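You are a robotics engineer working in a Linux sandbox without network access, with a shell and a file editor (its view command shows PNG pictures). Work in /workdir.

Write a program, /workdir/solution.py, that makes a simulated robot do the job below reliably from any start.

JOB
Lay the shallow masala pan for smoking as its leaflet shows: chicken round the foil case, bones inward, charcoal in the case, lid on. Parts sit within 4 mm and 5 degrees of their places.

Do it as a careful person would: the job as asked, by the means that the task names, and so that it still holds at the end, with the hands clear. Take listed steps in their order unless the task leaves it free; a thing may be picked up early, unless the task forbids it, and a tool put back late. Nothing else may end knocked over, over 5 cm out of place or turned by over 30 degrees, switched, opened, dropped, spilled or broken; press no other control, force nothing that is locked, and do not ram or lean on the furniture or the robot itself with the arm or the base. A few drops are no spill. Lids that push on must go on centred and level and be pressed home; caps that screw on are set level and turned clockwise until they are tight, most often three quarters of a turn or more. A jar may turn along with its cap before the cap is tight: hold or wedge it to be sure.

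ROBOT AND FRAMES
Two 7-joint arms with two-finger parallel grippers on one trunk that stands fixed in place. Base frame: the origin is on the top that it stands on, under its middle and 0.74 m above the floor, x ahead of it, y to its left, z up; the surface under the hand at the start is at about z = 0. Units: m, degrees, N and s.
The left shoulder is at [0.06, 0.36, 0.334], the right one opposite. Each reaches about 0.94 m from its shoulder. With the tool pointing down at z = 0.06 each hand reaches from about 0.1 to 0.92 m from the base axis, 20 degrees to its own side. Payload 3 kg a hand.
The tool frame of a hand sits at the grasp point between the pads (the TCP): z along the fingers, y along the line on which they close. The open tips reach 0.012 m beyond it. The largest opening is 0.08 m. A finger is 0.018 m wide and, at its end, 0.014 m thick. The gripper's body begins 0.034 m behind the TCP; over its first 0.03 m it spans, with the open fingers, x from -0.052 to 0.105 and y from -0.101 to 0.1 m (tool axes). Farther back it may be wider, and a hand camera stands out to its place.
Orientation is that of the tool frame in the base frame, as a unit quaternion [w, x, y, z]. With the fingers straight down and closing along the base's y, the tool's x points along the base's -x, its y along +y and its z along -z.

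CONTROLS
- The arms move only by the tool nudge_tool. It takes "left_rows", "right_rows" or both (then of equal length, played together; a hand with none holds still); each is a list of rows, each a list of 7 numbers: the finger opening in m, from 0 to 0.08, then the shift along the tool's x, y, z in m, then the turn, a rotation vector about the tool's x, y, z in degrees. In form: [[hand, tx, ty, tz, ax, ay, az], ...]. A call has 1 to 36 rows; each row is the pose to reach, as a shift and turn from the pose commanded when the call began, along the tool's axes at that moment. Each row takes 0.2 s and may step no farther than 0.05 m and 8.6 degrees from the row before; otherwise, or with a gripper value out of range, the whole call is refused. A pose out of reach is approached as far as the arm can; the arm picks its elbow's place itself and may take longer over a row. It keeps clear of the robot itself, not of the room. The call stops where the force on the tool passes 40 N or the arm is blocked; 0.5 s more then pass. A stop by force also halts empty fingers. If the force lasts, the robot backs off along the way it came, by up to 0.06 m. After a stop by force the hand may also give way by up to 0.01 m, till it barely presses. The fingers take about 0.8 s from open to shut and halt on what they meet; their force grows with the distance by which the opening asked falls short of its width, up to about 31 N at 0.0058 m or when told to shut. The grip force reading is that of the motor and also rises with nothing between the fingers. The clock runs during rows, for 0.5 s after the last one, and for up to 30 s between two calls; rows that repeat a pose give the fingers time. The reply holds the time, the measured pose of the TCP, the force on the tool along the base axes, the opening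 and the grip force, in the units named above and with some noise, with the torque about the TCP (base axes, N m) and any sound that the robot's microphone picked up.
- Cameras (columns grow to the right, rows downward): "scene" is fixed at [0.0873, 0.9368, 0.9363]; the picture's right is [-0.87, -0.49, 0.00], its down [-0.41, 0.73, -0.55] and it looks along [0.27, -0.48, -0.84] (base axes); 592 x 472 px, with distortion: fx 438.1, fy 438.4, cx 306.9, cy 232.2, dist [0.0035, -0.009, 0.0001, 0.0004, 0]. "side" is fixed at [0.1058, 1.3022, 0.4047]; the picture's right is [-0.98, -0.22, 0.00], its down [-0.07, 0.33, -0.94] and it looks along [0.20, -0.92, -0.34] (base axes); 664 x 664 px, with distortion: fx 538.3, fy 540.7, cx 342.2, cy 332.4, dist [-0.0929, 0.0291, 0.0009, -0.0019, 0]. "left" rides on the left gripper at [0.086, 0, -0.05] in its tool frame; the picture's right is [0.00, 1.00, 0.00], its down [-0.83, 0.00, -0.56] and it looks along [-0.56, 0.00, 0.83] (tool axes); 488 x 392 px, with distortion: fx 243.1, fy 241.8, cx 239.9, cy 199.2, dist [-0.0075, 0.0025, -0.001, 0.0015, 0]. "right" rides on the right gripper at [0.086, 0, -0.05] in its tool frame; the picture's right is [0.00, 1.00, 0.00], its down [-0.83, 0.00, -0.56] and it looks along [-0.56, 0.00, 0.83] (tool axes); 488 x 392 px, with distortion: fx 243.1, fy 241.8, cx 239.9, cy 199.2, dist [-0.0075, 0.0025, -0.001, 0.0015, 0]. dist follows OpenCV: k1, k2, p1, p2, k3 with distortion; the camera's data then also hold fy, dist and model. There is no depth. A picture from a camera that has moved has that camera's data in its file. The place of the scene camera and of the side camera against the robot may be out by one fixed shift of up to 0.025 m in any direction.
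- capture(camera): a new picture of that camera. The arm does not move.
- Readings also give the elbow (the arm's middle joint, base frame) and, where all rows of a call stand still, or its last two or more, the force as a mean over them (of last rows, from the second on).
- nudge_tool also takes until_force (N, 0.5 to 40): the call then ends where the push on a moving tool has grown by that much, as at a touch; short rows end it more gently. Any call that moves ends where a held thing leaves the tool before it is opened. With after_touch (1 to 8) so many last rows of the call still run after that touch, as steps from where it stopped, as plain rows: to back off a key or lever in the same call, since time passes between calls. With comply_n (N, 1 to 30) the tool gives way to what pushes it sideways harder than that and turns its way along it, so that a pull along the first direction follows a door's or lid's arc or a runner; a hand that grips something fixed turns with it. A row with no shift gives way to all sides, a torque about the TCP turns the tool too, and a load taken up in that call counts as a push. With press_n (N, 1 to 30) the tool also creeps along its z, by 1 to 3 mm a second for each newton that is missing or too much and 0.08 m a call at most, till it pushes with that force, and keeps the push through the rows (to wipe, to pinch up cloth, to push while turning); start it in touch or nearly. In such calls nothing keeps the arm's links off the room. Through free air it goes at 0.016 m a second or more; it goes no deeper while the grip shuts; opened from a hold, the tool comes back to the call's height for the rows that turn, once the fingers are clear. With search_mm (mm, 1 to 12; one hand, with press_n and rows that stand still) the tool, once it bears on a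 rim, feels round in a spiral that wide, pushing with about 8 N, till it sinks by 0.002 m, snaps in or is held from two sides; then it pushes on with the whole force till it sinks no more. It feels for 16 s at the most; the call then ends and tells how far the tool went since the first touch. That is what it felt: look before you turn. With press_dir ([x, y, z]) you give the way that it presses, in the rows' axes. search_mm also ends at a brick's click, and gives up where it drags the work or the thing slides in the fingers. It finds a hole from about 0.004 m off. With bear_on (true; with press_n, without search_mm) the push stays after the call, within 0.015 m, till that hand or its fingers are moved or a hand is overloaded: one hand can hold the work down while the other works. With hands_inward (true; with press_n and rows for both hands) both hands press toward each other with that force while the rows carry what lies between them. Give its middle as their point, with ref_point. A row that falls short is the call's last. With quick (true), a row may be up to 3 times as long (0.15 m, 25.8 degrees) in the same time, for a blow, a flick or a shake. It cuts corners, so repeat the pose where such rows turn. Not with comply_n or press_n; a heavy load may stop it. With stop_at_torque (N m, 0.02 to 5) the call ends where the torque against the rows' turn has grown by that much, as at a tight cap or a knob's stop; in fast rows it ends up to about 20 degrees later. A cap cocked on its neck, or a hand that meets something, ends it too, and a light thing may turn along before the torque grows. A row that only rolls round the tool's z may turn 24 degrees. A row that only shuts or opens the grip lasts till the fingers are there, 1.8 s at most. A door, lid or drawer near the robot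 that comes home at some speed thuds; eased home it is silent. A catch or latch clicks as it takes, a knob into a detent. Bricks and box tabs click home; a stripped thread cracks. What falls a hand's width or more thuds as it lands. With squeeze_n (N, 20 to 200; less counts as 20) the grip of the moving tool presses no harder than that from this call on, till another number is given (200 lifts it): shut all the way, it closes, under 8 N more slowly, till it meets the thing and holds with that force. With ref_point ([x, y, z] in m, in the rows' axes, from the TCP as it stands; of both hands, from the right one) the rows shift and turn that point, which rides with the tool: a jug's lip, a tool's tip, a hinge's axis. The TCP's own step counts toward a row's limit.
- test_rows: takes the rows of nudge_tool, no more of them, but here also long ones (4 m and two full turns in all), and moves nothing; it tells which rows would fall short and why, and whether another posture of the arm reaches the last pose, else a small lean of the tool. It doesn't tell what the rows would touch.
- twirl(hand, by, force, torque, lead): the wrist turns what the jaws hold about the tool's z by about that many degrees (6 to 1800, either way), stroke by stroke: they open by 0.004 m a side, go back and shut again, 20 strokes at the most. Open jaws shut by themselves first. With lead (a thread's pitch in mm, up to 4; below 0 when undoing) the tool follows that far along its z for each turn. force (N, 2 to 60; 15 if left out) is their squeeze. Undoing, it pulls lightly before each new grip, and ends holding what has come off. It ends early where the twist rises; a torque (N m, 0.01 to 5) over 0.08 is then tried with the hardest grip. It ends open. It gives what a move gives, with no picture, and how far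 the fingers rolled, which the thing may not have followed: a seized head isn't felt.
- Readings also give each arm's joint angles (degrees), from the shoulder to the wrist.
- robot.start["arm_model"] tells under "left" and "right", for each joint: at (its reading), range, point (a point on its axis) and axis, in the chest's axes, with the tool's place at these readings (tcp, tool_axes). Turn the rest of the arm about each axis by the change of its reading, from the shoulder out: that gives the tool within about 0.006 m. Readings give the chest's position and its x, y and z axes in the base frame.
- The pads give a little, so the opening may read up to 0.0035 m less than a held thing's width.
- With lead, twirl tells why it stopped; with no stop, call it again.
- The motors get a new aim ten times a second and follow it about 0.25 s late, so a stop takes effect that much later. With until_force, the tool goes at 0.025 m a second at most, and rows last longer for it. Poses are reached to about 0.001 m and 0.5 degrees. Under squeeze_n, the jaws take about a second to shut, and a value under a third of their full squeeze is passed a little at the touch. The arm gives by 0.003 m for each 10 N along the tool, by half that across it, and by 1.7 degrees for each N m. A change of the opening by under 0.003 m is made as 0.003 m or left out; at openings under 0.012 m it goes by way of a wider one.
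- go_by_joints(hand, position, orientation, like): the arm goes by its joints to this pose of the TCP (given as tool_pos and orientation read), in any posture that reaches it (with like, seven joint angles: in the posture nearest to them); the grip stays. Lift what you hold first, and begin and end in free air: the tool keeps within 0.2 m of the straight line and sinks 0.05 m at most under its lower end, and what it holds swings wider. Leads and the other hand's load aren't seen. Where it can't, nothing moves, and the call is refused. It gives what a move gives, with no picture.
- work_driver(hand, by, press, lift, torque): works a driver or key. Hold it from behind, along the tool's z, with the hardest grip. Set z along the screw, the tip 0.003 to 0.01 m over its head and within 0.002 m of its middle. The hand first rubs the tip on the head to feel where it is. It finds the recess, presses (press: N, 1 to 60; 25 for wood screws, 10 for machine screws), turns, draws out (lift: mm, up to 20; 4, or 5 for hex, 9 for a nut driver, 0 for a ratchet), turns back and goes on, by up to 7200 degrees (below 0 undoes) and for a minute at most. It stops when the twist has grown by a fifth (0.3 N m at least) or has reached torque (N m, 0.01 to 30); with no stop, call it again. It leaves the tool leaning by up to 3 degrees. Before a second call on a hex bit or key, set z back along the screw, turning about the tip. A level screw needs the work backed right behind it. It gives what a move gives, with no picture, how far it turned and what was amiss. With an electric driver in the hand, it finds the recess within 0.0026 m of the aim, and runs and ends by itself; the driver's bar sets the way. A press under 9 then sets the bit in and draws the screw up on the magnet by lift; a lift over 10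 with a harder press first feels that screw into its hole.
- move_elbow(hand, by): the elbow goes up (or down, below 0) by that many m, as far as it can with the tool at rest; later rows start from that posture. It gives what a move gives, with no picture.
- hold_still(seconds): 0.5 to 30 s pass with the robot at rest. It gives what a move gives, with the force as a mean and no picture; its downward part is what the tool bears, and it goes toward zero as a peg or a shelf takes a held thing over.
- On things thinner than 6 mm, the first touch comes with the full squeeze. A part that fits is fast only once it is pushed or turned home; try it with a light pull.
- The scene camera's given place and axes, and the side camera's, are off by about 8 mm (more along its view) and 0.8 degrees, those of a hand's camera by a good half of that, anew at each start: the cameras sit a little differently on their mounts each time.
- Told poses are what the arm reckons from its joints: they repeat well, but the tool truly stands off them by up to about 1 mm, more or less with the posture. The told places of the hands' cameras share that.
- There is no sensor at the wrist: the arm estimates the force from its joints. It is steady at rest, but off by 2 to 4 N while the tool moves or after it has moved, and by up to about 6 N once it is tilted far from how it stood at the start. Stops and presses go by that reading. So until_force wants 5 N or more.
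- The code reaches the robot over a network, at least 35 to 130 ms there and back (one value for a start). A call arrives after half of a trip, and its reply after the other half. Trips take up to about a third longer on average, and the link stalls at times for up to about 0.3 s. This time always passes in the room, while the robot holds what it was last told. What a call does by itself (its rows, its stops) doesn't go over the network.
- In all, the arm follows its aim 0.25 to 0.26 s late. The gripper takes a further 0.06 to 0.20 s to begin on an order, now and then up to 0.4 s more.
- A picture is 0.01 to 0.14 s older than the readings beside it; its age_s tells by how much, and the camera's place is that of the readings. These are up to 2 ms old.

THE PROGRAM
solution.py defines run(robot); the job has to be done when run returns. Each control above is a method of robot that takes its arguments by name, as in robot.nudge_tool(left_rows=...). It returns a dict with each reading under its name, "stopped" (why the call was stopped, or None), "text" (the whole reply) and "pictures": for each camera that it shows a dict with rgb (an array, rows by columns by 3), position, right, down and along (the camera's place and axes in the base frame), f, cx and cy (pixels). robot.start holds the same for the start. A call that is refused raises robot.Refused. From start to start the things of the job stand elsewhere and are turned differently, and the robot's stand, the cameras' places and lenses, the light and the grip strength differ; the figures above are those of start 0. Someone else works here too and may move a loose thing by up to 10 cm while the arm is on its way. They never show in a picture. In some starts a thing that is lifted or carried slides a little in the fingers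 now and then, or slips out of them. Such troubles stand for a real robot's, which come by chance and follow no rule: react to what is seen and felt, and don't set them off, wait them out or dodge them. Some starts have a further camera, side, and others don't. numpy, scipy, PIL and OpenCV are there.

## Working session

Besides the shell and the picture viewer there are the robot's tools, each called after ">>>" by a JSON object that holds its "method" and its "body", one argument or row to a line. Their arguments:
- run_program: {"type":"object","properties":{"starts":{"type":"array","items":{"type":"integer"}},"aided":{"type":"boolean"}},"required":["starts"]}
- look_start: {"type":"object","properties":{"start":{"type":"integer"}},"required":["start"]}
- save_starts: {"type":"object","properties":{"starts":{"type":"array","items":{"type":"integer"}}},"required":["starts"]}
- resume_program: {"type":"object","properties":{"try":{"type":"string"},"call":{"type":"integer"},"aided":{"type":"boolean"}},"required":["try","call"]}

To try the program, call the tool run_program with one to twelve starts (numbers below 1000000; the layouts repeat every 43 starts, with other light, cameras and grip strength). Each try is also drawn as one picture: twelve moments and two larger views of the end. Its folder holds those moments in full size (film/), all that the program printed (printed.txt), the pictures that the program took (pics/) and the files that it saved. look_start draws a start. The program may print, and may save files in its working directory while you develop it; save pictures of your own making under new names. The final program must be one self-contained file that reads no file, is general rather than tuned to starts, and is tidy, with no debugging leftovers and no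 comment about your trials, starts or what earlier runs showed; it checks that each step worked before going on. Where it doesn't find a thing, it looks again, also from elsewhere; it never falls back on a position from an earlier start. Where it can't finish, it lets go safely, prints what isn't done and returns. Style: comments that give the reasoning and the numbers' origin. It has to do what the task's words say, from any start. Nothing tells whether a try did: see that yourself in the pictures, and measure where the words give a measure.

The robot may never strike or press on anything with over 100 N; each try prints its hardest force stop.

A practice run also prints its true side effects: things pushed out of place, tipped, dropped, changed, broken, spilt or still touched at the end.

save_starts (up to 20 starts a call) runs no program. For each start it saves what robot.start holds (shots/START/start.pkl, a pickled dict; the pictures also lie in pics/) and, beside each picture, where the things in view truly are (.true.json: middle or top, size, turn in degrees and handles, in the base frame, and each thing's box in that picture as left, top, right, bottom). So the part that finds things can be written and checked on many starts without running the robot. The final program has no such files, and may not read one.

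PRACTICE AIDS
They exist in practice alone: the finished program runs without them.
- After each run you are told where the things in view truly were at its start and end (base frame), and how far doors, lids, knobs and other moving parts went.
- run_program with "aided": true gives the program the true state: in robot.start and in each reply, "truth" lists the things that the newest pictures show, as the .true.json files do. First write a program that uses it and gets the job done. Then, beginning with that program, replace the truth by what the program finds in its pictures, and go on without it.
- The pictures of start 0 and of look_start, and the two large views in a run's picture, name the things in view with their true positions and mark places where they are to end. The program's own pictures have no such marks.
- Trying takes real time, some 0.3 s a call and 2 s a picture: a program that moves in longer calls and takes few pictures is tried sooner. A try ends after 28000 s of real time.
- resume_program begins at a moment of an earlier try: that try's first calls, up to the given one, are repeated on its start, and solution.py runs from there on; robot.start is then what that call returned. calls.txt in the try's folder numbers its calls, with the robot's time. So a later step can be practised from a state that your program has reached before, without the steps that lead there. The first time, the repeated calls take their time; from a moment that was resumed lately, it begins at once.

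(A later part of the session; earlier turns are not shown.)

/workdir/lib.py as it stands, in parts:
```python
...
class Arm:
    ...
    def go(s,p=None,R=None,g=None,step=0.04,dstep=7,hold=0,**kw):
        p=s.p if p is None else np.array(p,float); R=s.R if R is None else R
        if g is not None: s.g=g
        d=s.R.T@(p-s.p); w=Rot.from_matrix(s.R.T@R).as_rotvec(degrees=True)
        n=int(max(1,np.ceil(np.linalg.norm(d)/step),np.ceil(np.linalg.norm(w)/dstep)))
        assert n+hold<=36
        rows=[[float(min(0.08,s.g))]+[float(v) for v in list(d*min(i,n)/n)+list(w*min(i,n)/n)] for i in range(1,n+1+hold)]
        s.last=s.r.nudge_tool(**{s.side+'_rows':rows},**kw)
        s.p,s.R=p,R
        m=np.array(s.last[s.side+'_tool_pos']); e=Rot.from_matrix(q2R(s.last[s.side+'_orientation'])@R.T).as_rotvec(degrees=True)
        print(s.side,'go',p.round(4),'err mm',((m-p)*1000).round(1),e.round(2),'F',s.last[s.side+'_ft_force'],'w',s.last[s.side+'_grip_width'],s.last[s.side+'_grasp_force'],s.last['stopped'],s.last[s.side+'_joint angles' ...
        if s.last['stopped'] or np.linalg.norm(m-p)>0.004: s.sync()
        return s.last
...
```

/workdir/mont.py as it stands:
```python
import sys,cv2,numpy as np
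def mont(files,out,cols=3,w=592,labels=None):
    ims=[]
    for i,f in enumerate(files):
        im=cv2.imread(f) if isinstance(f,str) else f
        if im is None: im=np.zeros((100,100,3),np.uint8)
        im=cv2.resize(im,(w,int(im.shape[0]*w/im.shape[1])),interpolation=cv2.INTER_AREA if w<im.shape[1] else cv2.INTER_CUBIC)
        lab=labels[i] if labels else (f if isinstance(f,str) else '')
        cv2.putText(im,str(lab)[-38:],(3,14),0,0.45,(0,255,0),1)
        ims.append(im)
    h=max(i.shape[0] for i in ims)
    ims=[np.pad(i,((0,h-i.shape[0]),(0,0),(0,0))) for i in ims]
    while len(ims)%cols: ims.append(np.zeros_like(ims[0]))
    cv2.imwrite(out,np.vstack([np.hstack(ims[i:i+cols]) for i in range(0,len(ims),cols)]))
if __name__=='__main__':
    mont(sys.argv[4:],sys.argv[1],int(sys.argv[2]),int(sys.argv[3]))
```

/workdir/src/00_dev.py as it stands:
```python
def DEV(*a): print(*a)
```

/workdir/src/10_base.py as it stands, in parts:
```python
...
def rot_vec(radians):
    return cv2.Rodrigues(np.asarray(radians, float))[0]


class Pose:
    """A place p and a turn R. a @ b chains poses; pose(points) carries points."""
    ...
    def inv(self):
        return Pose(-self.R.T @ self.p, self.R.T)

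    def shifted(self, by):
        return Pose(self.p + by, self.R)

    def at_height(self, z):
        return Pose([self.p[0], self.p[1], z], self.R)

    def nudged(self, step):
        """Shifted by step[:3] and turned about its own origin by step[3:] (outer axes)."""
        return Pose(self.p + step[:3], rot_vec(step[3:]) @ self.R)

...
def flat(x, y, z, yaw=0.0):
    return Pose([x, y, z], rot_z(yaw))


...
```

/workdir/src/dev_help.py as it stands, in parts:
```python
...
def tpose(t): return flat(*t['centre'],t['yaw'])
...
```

View /workdir/v/a.png

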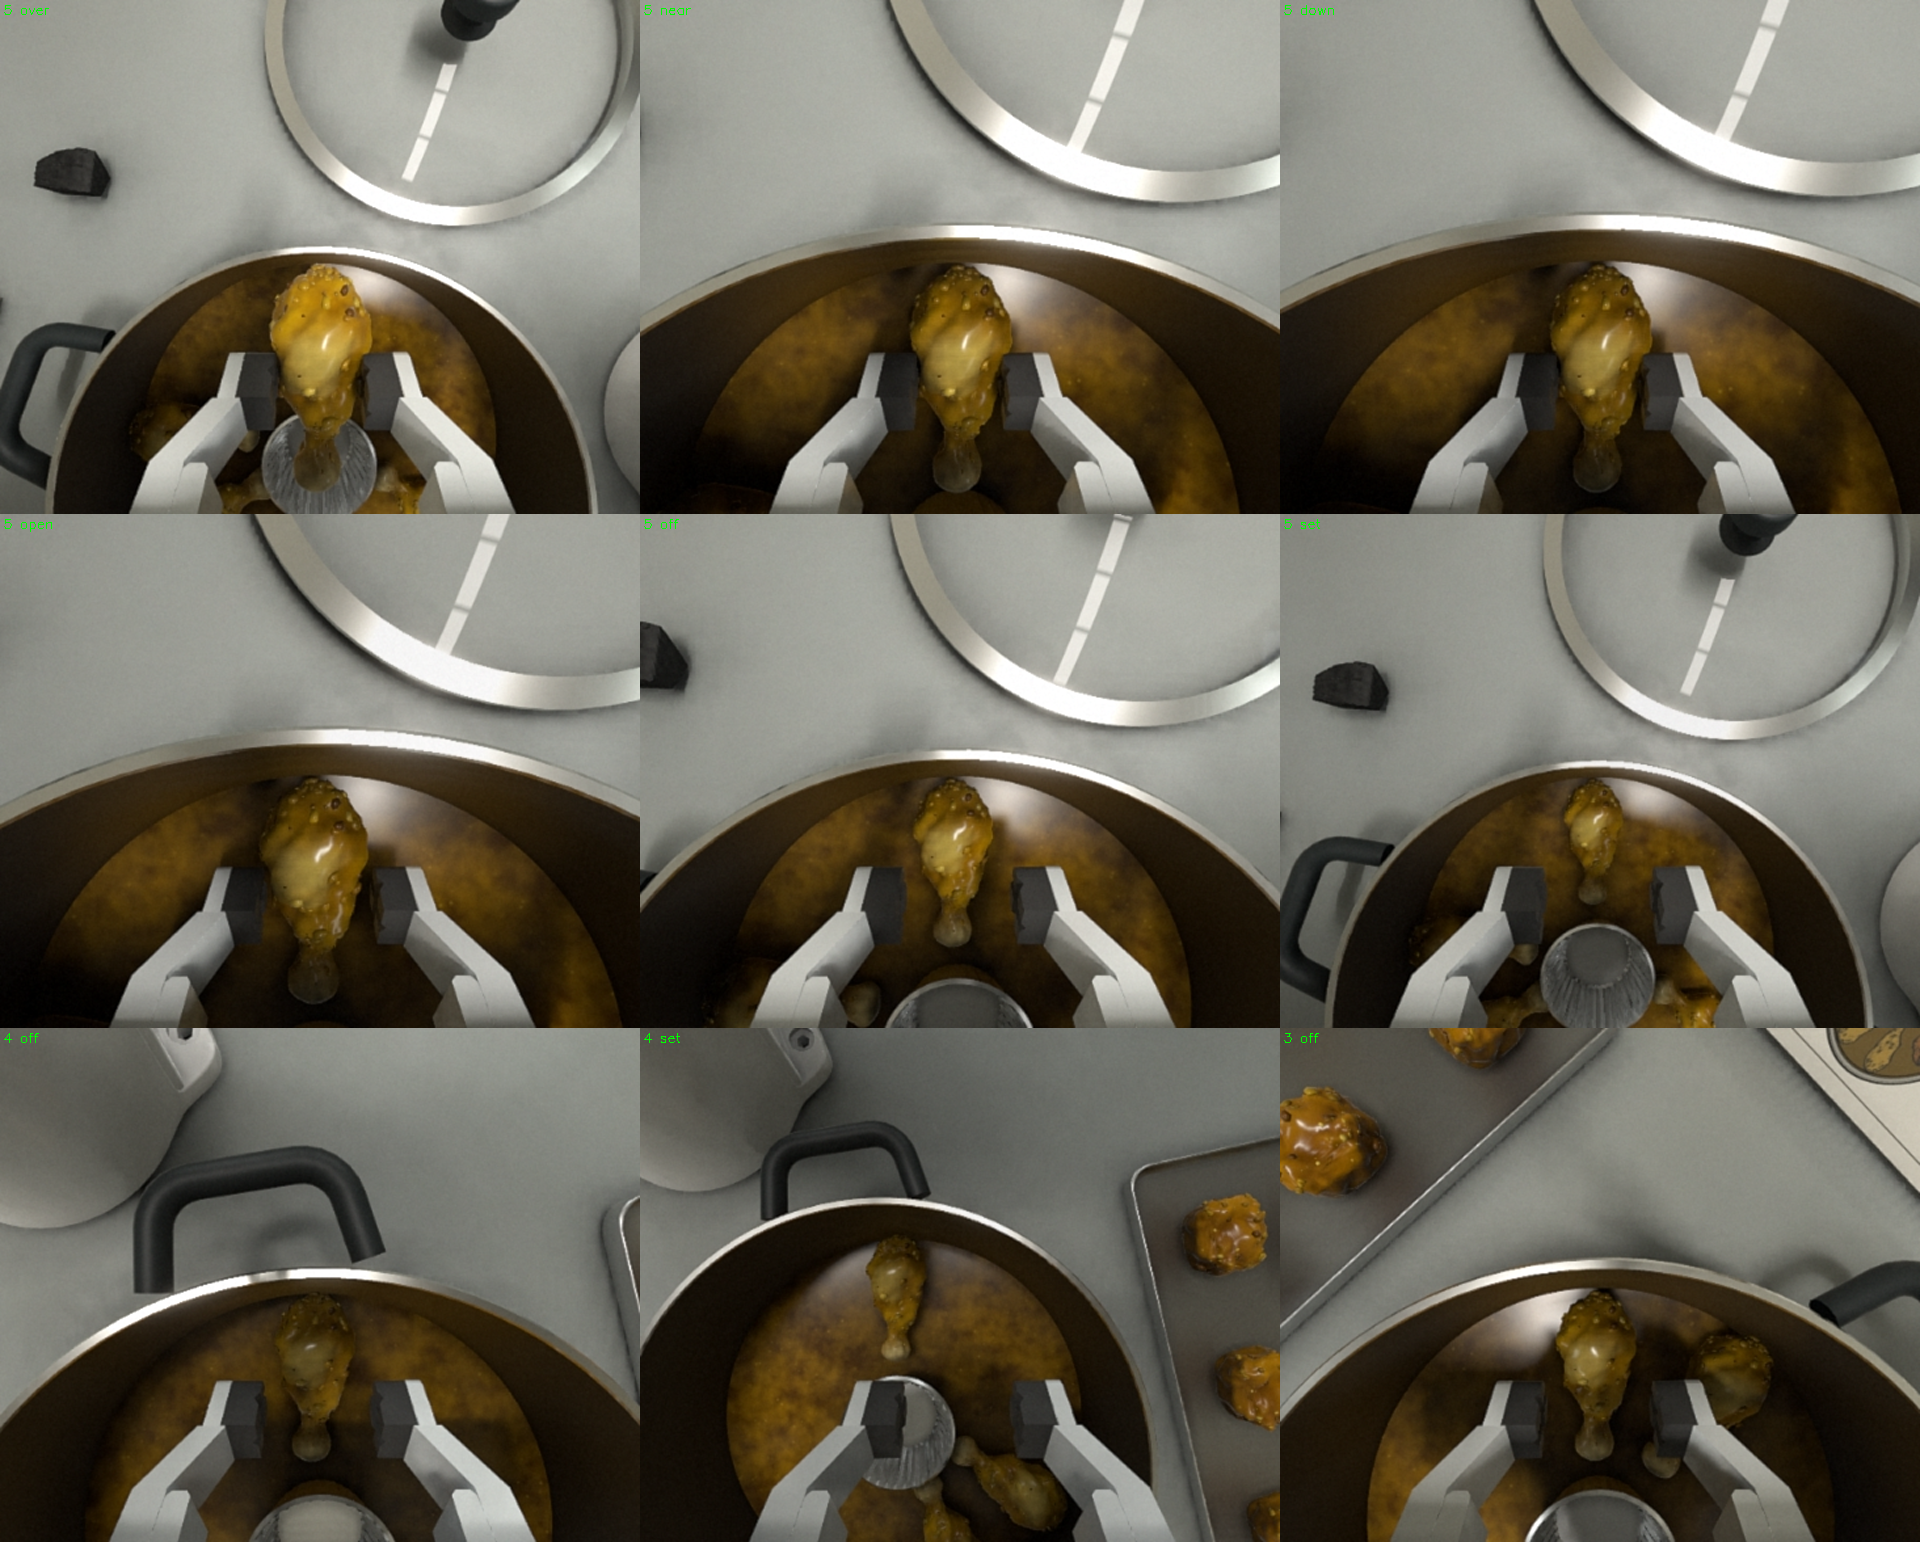

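```bash
cd /workdir; cat > src/30_picture.py <<'E'


# ---------------------------------------------------------------- pictures

class Picture:
    """A picture with its camera. mount is the camera's true pose in its told one."""

    def __init__(self, data, mount=None, opening=None):
        self.rgb = np.asarray(data["rgb"], np.float32)
        self.told = Pose(data["position"], np.array([data["right"], data["down"], data["along"]]).T)
        self.pose = self.told @ (mount or Pose())
        self.K = np.array([[data["f"], 0, data["cx"]], [0, data.get("fy", data["f"]), data["cy"]], [0, 0, 1]])
        self.dist = np.array(data.get("dist", [0.0] * 5), float)
        self.opening = opening

    def project(self, points):
        """Pixels (..., 2) of points in the base frame; far outside for those behind or beside it."""
        local = self.pose.inv()(points)
        x, y = np.moveaxis(local[..., :2] / np.maximum(local[..., 2:], 1e-4), -1, 0)
        k1, k2, p1, p2, k3 = self.dist
        r2 = np.minimum(x * x + y * y, 2.0)
        gain = 1 + r2 * (k1 + r2 * (k2 + r2 * k3))
        x, y = (x * gain + 2 * p1 * x * y + p2 * (r2 + 2 * x * x),
                y * gain + 2 * p2 * x * y + p1 * (r2 + 2 * y * y))
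        return np.stack([x * self.K[0, 0] + self.K[0, 2], y * self.K[1, 1] + self.K[1, 2]], -1)

    def rays(self, pixels):
        """Unit directions (n, 3) of pixels, in the camera's own axes."""
        plane = cv2.undistortPoints(np.asarray(pixels, float).reshape(-1, 1, 2), self.K, self.dist)[:, 0]
        rays = np.c_[plane, np.ones(len(plane))]
        return rays / np.linalg.norm(rays, axis=1, keepdims=True)

    def on_level(self, pixels, z):
        """Where the pixels' rays meet the height z."""
        rays = self.rays(pixels) @ self.pose.R.T
        return self.pose.p + rays * (z - self.pose.p[2]) / np.minimum(rays[:, 2:], -1e-3)
E
cat > dv.py <<'E'
import glob,pickle,json,sys
for f in ['src/00_dev.py','src/10_base.py','src/20_motion.py']+sorted(glob.glob('src/[3-7]*.py'))+['src/dev_help.py']: exec(compile(open(f).read(),f,'exec'))
from mont import mont
def log(run): return pickle.load(open(glob.glob(f'runs/{run}_*/log.pkl')[0],'rb'))
E
cat > hull.py <<'E'
from dv import *
from scipy.spatial import ConvexHull
from skimage import measure
E
python3 -c "import skimage" ; cat > hull.py <<'E'
from dv import *
from scipy.spatial import ConvexHull
from scipy.sparse import lil_matrix
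def soft(P,name):
    im=cv2.GaussianBlur(P.rgb,(0,0),0.6)
    if name=='coal':
        g=im.mean(2); core=g<0.45*np.median(g[120:280,150:330][g[120:280,150:330]>np.percentile(g[120:280,150:330],40)])
    else:
        g=(im[...,0]-im[...,2])/(im[...,0]+im[...,2]+12); core=g>0.14
    n,lab=cv2.connectedComponents(core.astype(np.uint8)); k=np.bincount(lab[185:215,225:255].ravel(),minlength=2)[1:].argmax()+1
    m=ndimage.binary_fill_holes(lab==k)
    # half-level edge between local inside and outside values
    if name!='coal': g=im[...,0]-im[...,2]
    ins=cv2.erode(m.astype(np.uint8),np.ones((5,5))).astype(np.float32); out=1-cv2.dilate(m.astype(np.uint8),np.ones((5,5))).astype(np.float32)
    bl=lambda a: cv2.GaussianBlur(a,(0,0),2.0)+1e-9
    gi=bl(g*ins)/bl(ins); go=bl(g*out)/bl(out)
    a=np.where(ins>0,1,np.where(out>0,0,(g-go)/(gi-go+1e-6))).clip(0,1).astype(np.float32)
    return a
def contour(a):
    big=cv2.resize(a,None,fx=4,fy=4,interpolation=cv2.INTER_LINEAR)>0.5
    c=max(cv2.findContours(big.astype(np.uint8),0,1)[0],key=len)[:,0]
    return (c+0.5)/4-0.5
def tangents(P,c,n=48):
    r=P.rays(c); m=r.mean(0); m/=np.linalg.norm(m); u=np.cross(m,[0,1,0]); u/=np.linalg.norm(u); v=np.cross(m,u)
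    a=np.linspace(0,2*np.pi,n,endpoint=False); D=np.outer(np.cos(a),u)+np.outer(np.sin(a),v)
    h=((r@D.T)/(r@m)[:,None]).max(0); N=D-h[:,None]*m
    return N/np.linalg.norm(N,axis=1,keepdims=True)
def fit(sets,NV=60):
    # sets: list of (pose,halfsize,[(P,N)])
    rng=np.random.default_rng(0); V=[]
    for pose,hs,views in sets:
        i=np.arange(NV)+0.5; z=1-2*i/NV; a=i*2.39996; d=np.c_[np.sqrt(1-z*z)*np.cos(a),np.sqrt(1-z*z)*np.sin(a),z]; V.append(d*hs*1.05)
    views=[(k,P,N) for k,s in enumerate(sets) for P,N in s[2]]
    x=np.r_[np.zeros(6),np.zeros(3*len(views)),np.concatenate(V).ravel()]; o=6+3*len(views)
    for it in range(60):
        M=Pose(x[:3],rot_vec(x[3:6])); VV=x[o:].reshape(len(sets),NV,3); J=[];r=[]
        for j,(k,P,N) in enumerate(views):
            C=(P.told@M).shifted(x[6+3*j:9+3*j]); pose=sets[k][0]; W=pose(VV[k]); n=N@C.R.T
            d=(W-C.p)@n.T; tau=max(0.00003,0.001*0.85**it); w=np.exp((d-d.max(0))/tau); w/=w.sum(0)
            A=np.zeros((len(n),len(x))); pt=w.T@W-C.p
            A[:,:3]=-n@P.told.R; A[:,3:6]=np.cross(n,pt)@P.told.R; A[:,6+3*j:9+3*j]=-n
            A[:,o+k*NV*3:o+(k+1)*NV*3]=(w.T[:,:,None]*(n@pose.R)[:,None,:]).reshape(len(n),-1)
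            J.append(A); r.append((w*d).sum(0))
        J=np.vstack(J); r=np.concatenate(r); w=1/np.sqrt(1+(r/0.0004)**2)/0.0003 if it>10 else np.full(len(r),1/0.0003)
        pr=np.r_[[1/0.005]*3,[1/0.01]*3,[1/0.0002]*(3*len(views)),np.zeros(len(x)-o)]
        H=(J.T*w**2)@J+np.diag(pr**2+np.r_[np.zeros(o),np.full(len(x)-o,1/0.0003**2)]); x-=np.linalg.solve(H,(J.T*w**2)@r+pr**2*x)
        x[o+2::3]=np.maximum(x[o+2::3],np.repeat([-s[0].p[2] for s in sets],NV))
    print('mount',(x[:3]*1000).round(2),np.degrees(x[3:6]).round(2),'rms',r.std()*1000,'med',np.median(abs(r))*1000,'shift sd',x[6:o].reshape(-1,3).std(0)*1000)
    return M,x[6:o].reshape(-1,3),VV
if __name__=='__main__':
    out={}
    for run,names in (('014',[('coal',flat(0.518,0.16,0.012),[.017,.0135,.012])]),('016',[('drum',flat(0.48,0.215,0.0153,2),[.039,.0175,.015]),('thigh',flat(0.481,0.214,0.016,0),[.0245,.02,.016])])):
        sets=[];al=[]
        for name,pose,hs in names:
            views=[]
            for tag,r in log(run):
                if tag.startswith(name):
                    P=Picture(r['pictures']['left']); a=soft(P,name); views.append((P,tangents(P,contour(a)))); al.append((name,tag,P,a))
            sets.append((pose,np.array(hs),views))
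        M,sh,VV=fit(sets)
        for (name,pose,hs),V in zip(names,VV):
            print(name,((V.max(0)+V.min(0))/2*1000).round(2),((V.max(0)-V.min(0))*1000).round(2))
            out[name]=dict(V=V,pose=(pose.p,pose.R),views=[(tag,dict(position=(P.told@M).p+s,right=(P.told@M).R[:,0],down=(P.told@M).R[:,1],along=(P.told@M).R[:,2],f=P.K[0,0],fy=P.K[1,1],cx=P.K[0,2],cy=P.K[1,2],dist=P.dist,rgb=P.rgb.astype(np.uint8)),a.astype(np.float16)) for (n,tag,P,a),s in zip(al,sh) if n==name])
    pickle.dump(out,open('models.pkl','wb'))
E
time python3 hull.py
```

```text
mount [  0.14  -0.75 109.46] [-0.04  0.04 -0.02] rms 0.059661917419859066 med 0.040602039284943874 shift sd [0.32536435 0.39063801 0.20268448]
coal [ 2.01 -0.4  -0.41] [0.48 0.38 0.45]
mount [-1.52  1.03  5.83] [-0.12  0.28 -0.22] rms 0.16353197285872104 med 0.0858599608172434 shift sd [0.16806238 0.15225012 0.15351949]
drum [ 0.37 -0.53 -0.24] [69.17 30.12 29.9 ]
thigh [-0.17 -0.53 -0.27] [43.13 34.1  31.47]Traceback (most recent call last):
  File "<string>", line 1, in <module>
    import skimage
ModuleNotFoundError: No module named 'skimage'

real	0m3.005s
user	0m4.530s
sys	0m0.389s
```

```bash
cd /workdir; cat > hull2.py <<'E'
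from hull import *
def alpha_all(P):
    im=cv2.GaussianBlur(P.rgb,(0,0),0.6); core=(im[...,0]-im[...,2])/(im[...,0]+im[...,2]+12)>0.16
    return im[...,0]-im[...,2],cv2.connectedComponents(core.astype(np.uint8))[1]
def alpha(g,m):
    m=ndimage.binary_fill_holes(m).astype(np.uint8)
    ins=cv2.erode(m,np.ones((5,5))).astype(np.float32); out=1-cv2.dilate(m,np.ones((5,5))).astype(np.float32)
    bl=lambda a: cv2.GaussianBlur(a,(0,0),2.0)+1e-9
    gi=bl(g*ins)/bl(ins); go=bl(g*out)/bl(out)
    return np.where(ins>0,1,np.where(out>0,0,(g-go)/(gi-go+1e-6))).clip(0,1).astype(np.float32)
names=['coal','drum','thigh']; HS=np.array([[.017,.0135,.012],[.039,.0175,.015],[.0245,.02,.016]]); NV=70
inst=[];views=[];keep=[]   # inst: (kind,pose); views: (mount,pic index,inst,P,N)
npic=0
for run,name,pose in (('014','coal',flat(0.518,0.16,0.012)),('016','drum',flat(0.48,0.215,0.0153,2)),('016','thigh',flat(0.481,0.214,0.016,0))):
    inst.append((names.index(name),pose))
    for tag,r in log(run):
        if tag.startswith(name):
            P=Picture(r['pictures']['left']); a=soft(P,name); views.append((0,npic,len(inst)-1,P,tangents(P,contour(a)))); keep.append((name,tag,P,a,npic,len(inst)-1)); npic+=1
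ids={}
for tag,r in log('011'):
    if tag.split()[-1] in('hover','low','round') and tag[0].isdigit() and tag[0]!='6':
        P=Picture(r['pictures']['left']); g,lab=alpha_all(P); used=0
        for t in r['truth']:
            if 'marin' not in t['name'] or t['centre'][1]<0.62: continue
            k=1 if 'drum' in t['name'] else 2; pose=tpose(t).at_height(0.0193 if k==1 else 0.02)
            box=P.project(pose(HS[k]*np.array([[a,b,0.3] for a in(-1,1) for b in(-1,1)])))
            if box.min()<8 or box[:,0].max()>480 or box[:,1].max()>258: continue
            u,v=P.project(pose.p).astype(int); m=lab==lab[v,u]
            if not lab[v,u] or m.sum()>1.6*cv2.contourArea(cv2.convexHull(box.astype(np.float32))): continue
            key=(k,*t['centre'],t['yaw'])
            if key not in ids: ids[key]=len(inst); inst.append((k,pose))
            views.append((1,npic,ids[key],P,tangents(P,contour(alpha(g,m))))); used=1
        npic+=used
print(len(views),len(inst),npic)
i=np.arange(NV)+0.5; z=1-2*i/NV; a=i*2.39996; d=np.c_[np.sqrt(1-z*z)*np.cos(a),np.sqrt(1-z*z)*np.sin(a),z]
o1=12; o2=o1+3*npic; o=o2+3*len(inst)
x=np.r_[np.zeros(o),(d[None]*HS[:,None]*1.05).ravel()]
for it in range(70):
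    VV=x[o:].reshape(3,NV,3); H=np.zeros((len(x),)*2); b=np.zeros(len(x)); R=[]
    for m,j,ii,P,N in views:
        M=Pose(x[6*m:6*m+3],rot_vec(x[6*m+3:6*m+6])); C=(P.told@M).shifted(x[o1+3*j:o1+3*j+3]); k,pose=inst[ii]; e=x[o2+3*ii:o2+3*ii+3]
        pose=pose.nudged(np.r_[e[:2],0,0,0,e[2]]); W=pose(VV[k]); n=N@C.R.T
        dd=(W-C.p)@n.T; tau=max(0.00003,0.001*0.85**it); w=np.exp((dd-dd.max(0))/tau); w/=w.sum(0); pt=w.T@W
        A=np.c_[-n@P.told.R,np.cross(n,pt-C.p)@P.told.R,-n,n[:,:2],np.cross(pt-pose.p,n)[:,2],(w.T[:,:,None]*(n@pose.R)[:,None,:]).reshape(len(n),-1)]
        ix=np.r_[6*m:6*m+6,o1+3*j:o1+3*j+3,o2+3*ii:o2+3*ii+3,o+k*NV*3:o+(k+1)*NV*3]; r=(w*dd).sum(0); R.append(r)
        wt=(1/(1+(r/0.0004)**2) if it>10 else np.ones(len(r)))/0.0005**2
        H[np.ix_(ix,ix)]+=(A.T*wt)@A; b[ix]+=(A.T*wt)@r
    pr=np.r_[([1/0.006]*3+[1/0.01]*3)*2,[1/0.0003]*(3*npic),[1/0.0003,1/0.0003,1/0.005]*len(inst),np.zeros(len(x)-o)]
    x-=np.linalg.solve(H+np.diag(pr**2+np.r_[np.full(o,0 if it>8 else 1e12),np.full(len(x)-o,1/0.0003**2)]),b+pr**2*x)
    x[o+2::3]=np.maximum(x[o+2::3],np.repeat([-0.012,-0.0153,-0.016],NV))
for m in (0,1): print('mount',(x[6*m:6*m+3]*1000).round(2),np.degrees(x[6*m+3:6*m+6]).round(2))
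R=np.concatenate(R); print('rms',R.std()*1e3,np.median(abs(R))*1e3,'pic sd',x[o1:o2].reshape(-1,3).std(0)*1e3); E=x[o2:o].reshape(-1,3)*[1e3,1e3,57.3]; print(E[:3].round(2),E.std(0))
out={}
for k,name in enumerate(names):
    V=VV[k]; print(name,((V.max(0)+V.min(0))/2*1000).round(2),((V.max(0)-V.min(0))*1000).round(2)); e=x[o2+3*k:o2+3*k+3]; pose=inst[k][1].nudged(np.r_[e[:2],0,0,0,e[2]]); M=Pose(x[:3],rot_vec(x[3:6])); vs=[]
    for n,tag,P,a,j,ii in keep:
        if n==name:
            C=pose.inv()@(P.told@M).shifted(x[o1+3*j:o1+3*j+3])
            vs.append((tag,dict(position=C.p,right=C.R[:,0],down=C.R[:,1],along=C.R[:,2],f=P.K[0,0],fy=P.K[1,1],cx=P.K[0,2],cy=P.K[1,2],dist=P.dist,rgb=P.rgb.astype(np.uint8)),a.astype(np.float16)))
    out[name]=dict(V=V,views=vs)
pickle.dump(out,open('models.pkl','wb'))
E
time python3 hull2.py
```

```text
82 9 68
mount [-0.92  1.04 -7.24] [-0.08 -0.07  0.1 ]
mount [-1.37 -0.06 -5.66] [-0.48  0.23  0.27]
rms 3.6692720171466813 0.12746528087258557 pic sd [0.17073136 0.17527392 0.1605318 ]
[[ 0.09  0.22 -0.01]
 [-0.07  0.37  0.07]
 [ 0.01 -0.32  0.17]] [0.0824358  0.21835937 0.07363787]
coal [ 2.77 -0.15  0.76] [40.18 28.17 25.52]
drum [ 0.32 -1.09  0.53] [77.63 34.03 31.66]
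thigh [ 0.09 -0.32  0.54] [48.17 39.25 33.07]
real	0m7.480s
user	0m12.816s
sys	0m0.519s
```

```bash
cd /workdir; python3 - <<'E'
from dv import *
D=pickle.load(open('models.pkl','rb'))['coal']; ims=[];lab=[]
for tag,d,a in D['views']:
    P=Picture(d); im=cv2.resize((255*(P.rgb[...,::-1]/255)**0.5).astype(np.uint8),None,fx=3,fy=3,interpolation=cv2.INTER_CUBIC)
    c=cv2.findContours((cv2.resize(a.astype(np.float32),None,fx=3,fy=3)>0.5).astype(np.uint8),0,1)[0]; cv2.drawContours(im,c,-1,(0,0,255),1)
    h=cv2.convexHull(((P.project(D['V'])+0.5)*3).astype(np.int32)); cv2.drawContours(im,[h],-1,(0,255,0),1)
    ims.append(im[600-190:600+190,720-190:720+190].copy()); lab.append(tag)
mont(ims,'v/a.png',5,340,lab)
E
```

```text
(no output)
```

View /workdir/v/a.png

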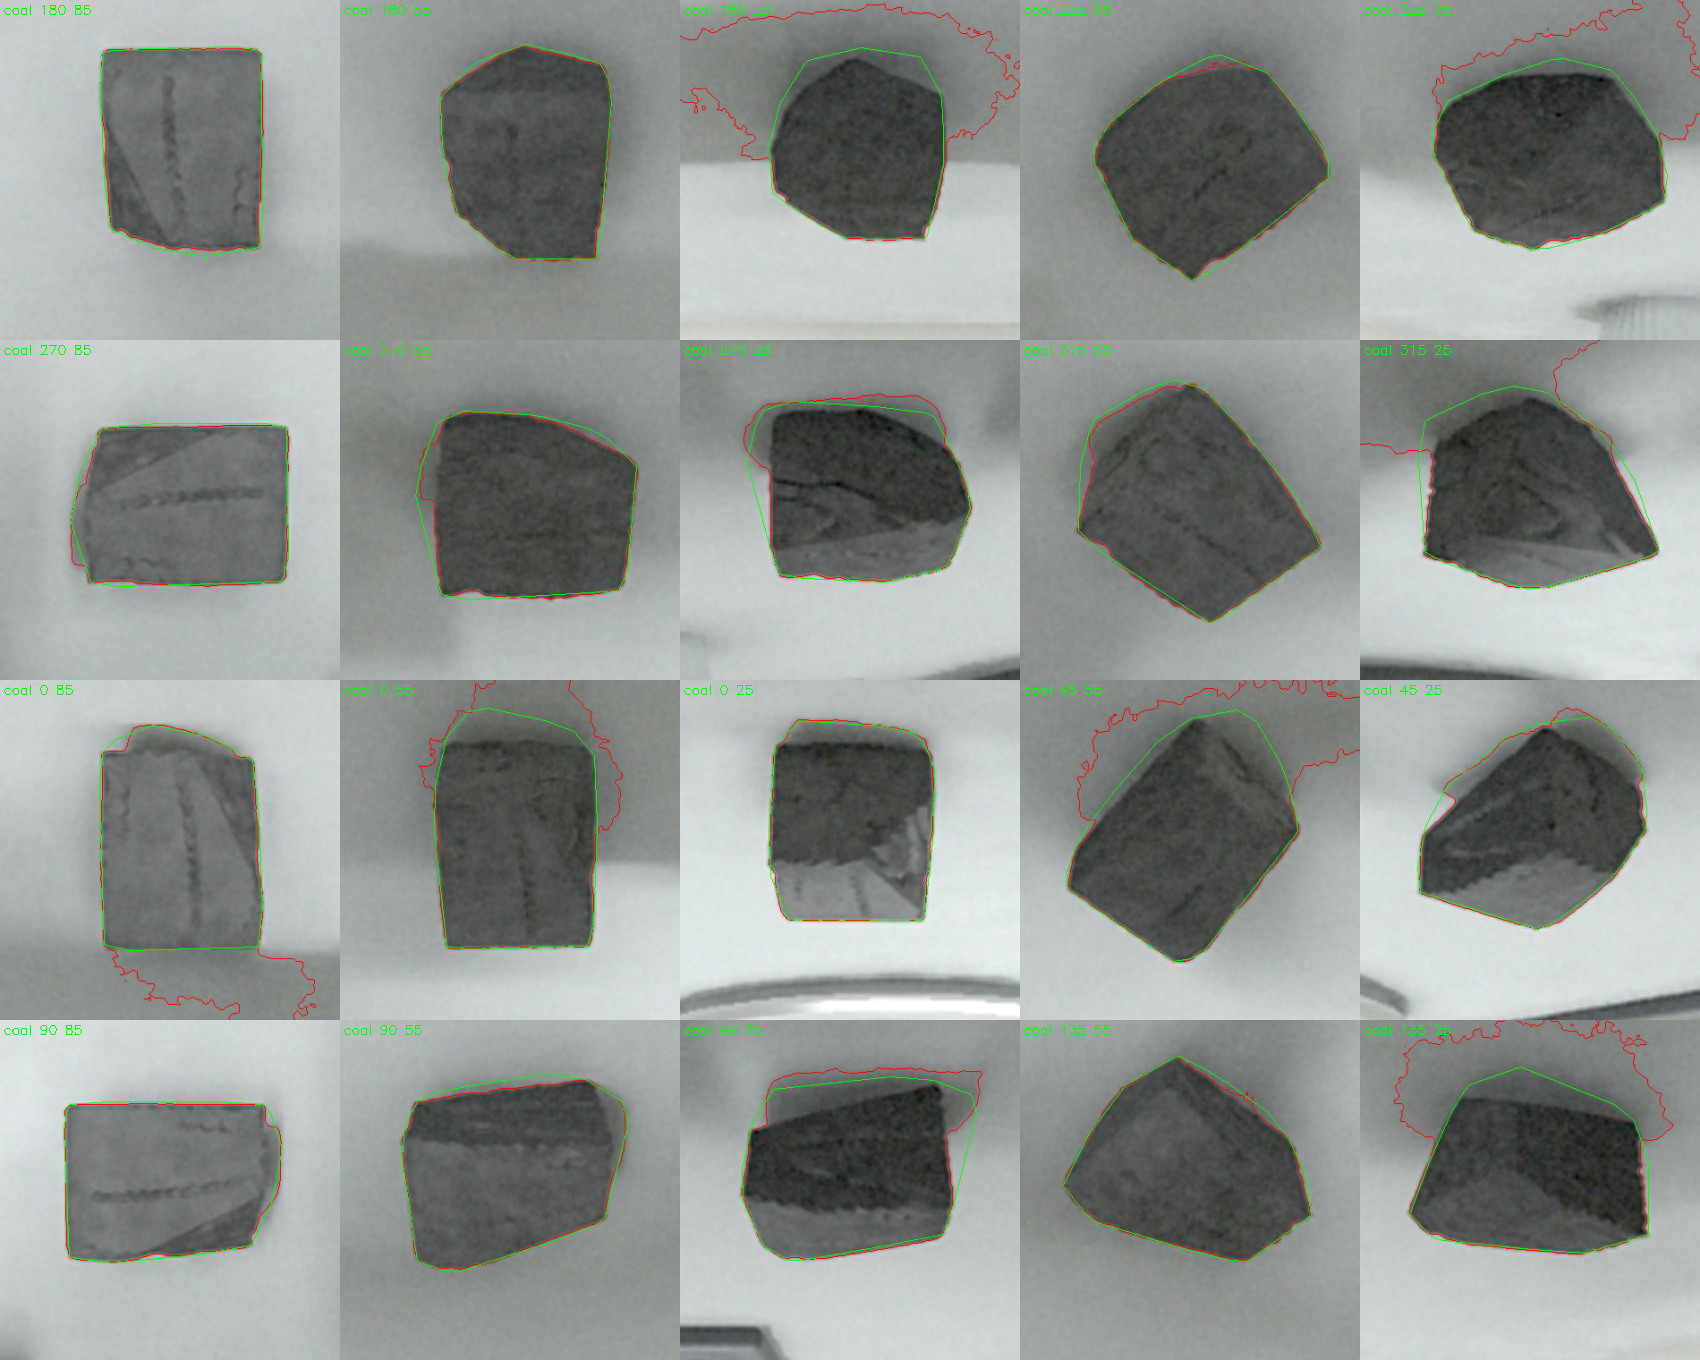

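```bash
cd /workdir; cat > hull3.py <<'E'
from hull import *
D=pickle.load(open('models.pkl','rb')); C=D['coal']; views=[]; ims=[]; cons=[]
for tag,d,a in C['views']:
    P=Picture(d); g=np.log(cv2.GaussianBlur(P.rgb.mean(2),(0,0),0.7)+6); c0=P.project(np.array([0.002,0,0.002]))
    th=np.linspace(0,2*np.pi,240,endpoint=False); rr=np.arange(12,62,0.25); U=np.c_[np.cos(th),np.sin(th)]
    pts=(c0+U[:,None]*rr[None,:,None]).astype(np.float32); pol=cv2.remap(g,pts[...,0],pts[...,1],cv2.INTER_CUBIC)
    G=np.gradient(pol,axis=1)*4; m=np.zeros(g.shape,np.uint8); cv2.fillConvexPoly(m,cv2.convexHull(P.project(C['V']).round().astype(np.int32)),1)
    sd=cv2.distanceTransform(m,cv2.DIST_L2,5)-cv2.distanceTransform(1-m,cv2.DIST_L2,5); s=cv2.remap(sd,pts[...,0],pts[...,1],1)
    G=np.where((s>-2.5)&(s<14),G-0.004*np.maximum(s,0),-1); GG=np.vstack([G]*3); acc=GG[0].copy(); back=[]
    for row in GG[1:]:
        cand=np.stack([np.roll(acc,k)-0.002*abs(k) for k in range(-6,7)]); back.append(cand.argmax(0)-6); acc=cand.max(0)+row
    j=acc.argmax(); path=[j]
    for b in back[::-1]: j=(j-b[j])%len(rr); path.append(j)
    path=np.array(path[::-1][240:480]); c=c0+U*ndimage.gaussian_filter1d(rr[path],0.7,mode='wrap')[:,None]; cons.append(c); views.append((P,tangents(P,c,72)))
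NV=40; i=np.arange(NV)+0.5; z=1-2*i/NV; a=i*2.39996; V=np.c_[np.sqrt(1-z*z)*np.cos(a),np.sqrt(1-z*z)*np.sin(a),z]*[.017,.0135,.012]
n=np.vstack([N@P.pose.R.T for P,N in views]); h=np.concatenate([(N@P.pose.R.T)@P.pose.p for P,N in views])
for it in range(90):
    d=V@n.T-h; tau=max(0.00003,0.001*0.9**it); w=np.exp((d-d.max(0))/tau); w/=w.sum(0); r=(w*d).sum(0); A=(w.T[:,:,None]*n[:,None]).reshape(len(n),-1); wt=1/(1+(r/0.0004)**2) if it>15 else np.ones(len(r))
    V-=np.linalg.solve((A.T*wt)@A+0.5*np.eye(NV*3),(A.T*wt)@r).reshape(-1,3); V[:,2]=np.maximum(V[:,2],-0.012)
print(r.std()*1e3,(V.max(0)+V.min(0))*500,(V.max(0)-V.min(0))*1e3); C['V']=V; pickle.dump(D,open('models2.pkl','wb'))
for (P,N),c in zip(views,cons):
    im=cv2.resize((255*(P.rgb[...,::-1]/255)**0.5).astype(np.uint8),None,fx=3,fy=3,interpolation=cv2.INTER_CUBIC)
    cv2.drawContours(im,[((c+0.5)*3).astype(np.int32)],-1,(0,0,255),1); cv2.drawContours(im,[cv2.convexHull(((P.project(V)+0.5)*3).astype(np.int32))],-1,(0,255,0),1)
    ims.append(im[600-170:600+170,720-170:720+170].copy())
mont(ims,'v/a.png',7,260)
print((V[ConvexHull(V).vertices][np.argsort(V[ConvexHull(V).vertices][:,0])]*1e3).round(1).tolist())
E
python3 hull3.py
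```

```text
0.3621336991101961 [ 1.72394955 -0.0785667   1.44028265] [36.60783607 27.43545612 26.8805653 ]
[[-16.6, 5.8, 8.4], [-16.3, 11.8, 7.9], [-16.3, -0.5, -9.2], [-16.3, -12.6, 8.3], [-16.3, -11.7, 4.2], [-16.0, 4.2, -7.6], [-15.6, 12.9, -2.0], [-15.5, -13.4, 8.2], [-15.3, 11.5, 9.5], [-15.0, 12.8, 8.7], [-12.5, -2.0, -11.4], [-12.1, -13.1, 10.8], [-10.8, -13.8, 8.3], [-8.9, 12.5, 10.9], [-8.0, -9.6, 12.2], [-7.1, -10.8, -8.1], [-3.1, 6.1, -10.9], [-1.9, -13.4, 8.3], [-1.6, -13.1, -8.3], [-0.7, 12.8, 11.5], [-0.3, -11.3, -11.7], [-0.0, 4.3, 14.9], [0.2, 13.4, -6.9], [4.0, 2.1, -12.0], [9.2, -13.5, -10.2], [10.6, 13.6, -5.2], [10.8, -5.3, 10.7], [13.9, 12.9, -10.9], [14.9, -6.6, -12.0], [15.0, -13.0, -9.5], [15.4, -13.3, -2.0], [15.6, -3.7, 9.5], [15.9, 12.7, -9.3], [15.9, 11.4, -11.0], [16.0, 11.9, 10.3], [16.2, 12.4, 9.9], [16.5, -1.7, 10.0], [17.0, 12.0, 8.9], [19.6, -6.0, -4.3], [20.0, -3.3, -5.9]]
```

View /workdir/v/a.png

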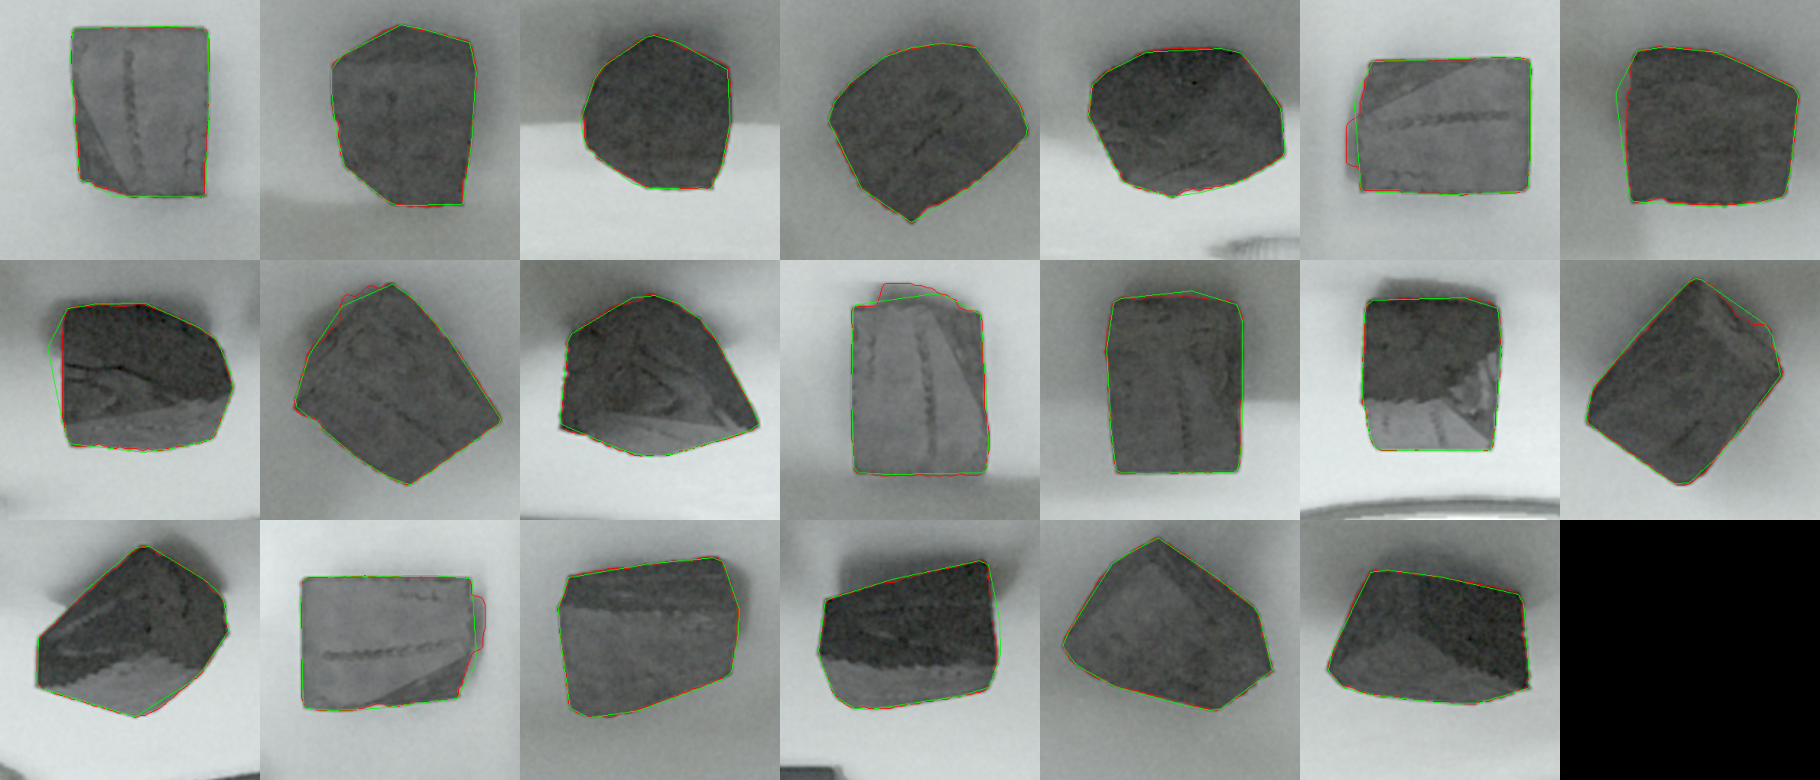

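```bash
cd /workdir; python3 - <<'E'
import cv2,numpy as np
from mont import mont
a=cv2.imread('v/leaf_006003.png'); b=cv2.imread('v/leaf_006017.png'); print(a.shape)
g=lambda im:(255*(im/255.)**0.7).astype(np.uint8)
mont([g(a[280:730,420:870]),g(b[250:700,400:850]),cv2.imread('runs/006_start1/pics/003_left.png'),cv2.imread('runs/006_start1/pics/020_left.png')],'v/a.png',2,800)
E
```

```text
(999, 1250, 3)
```

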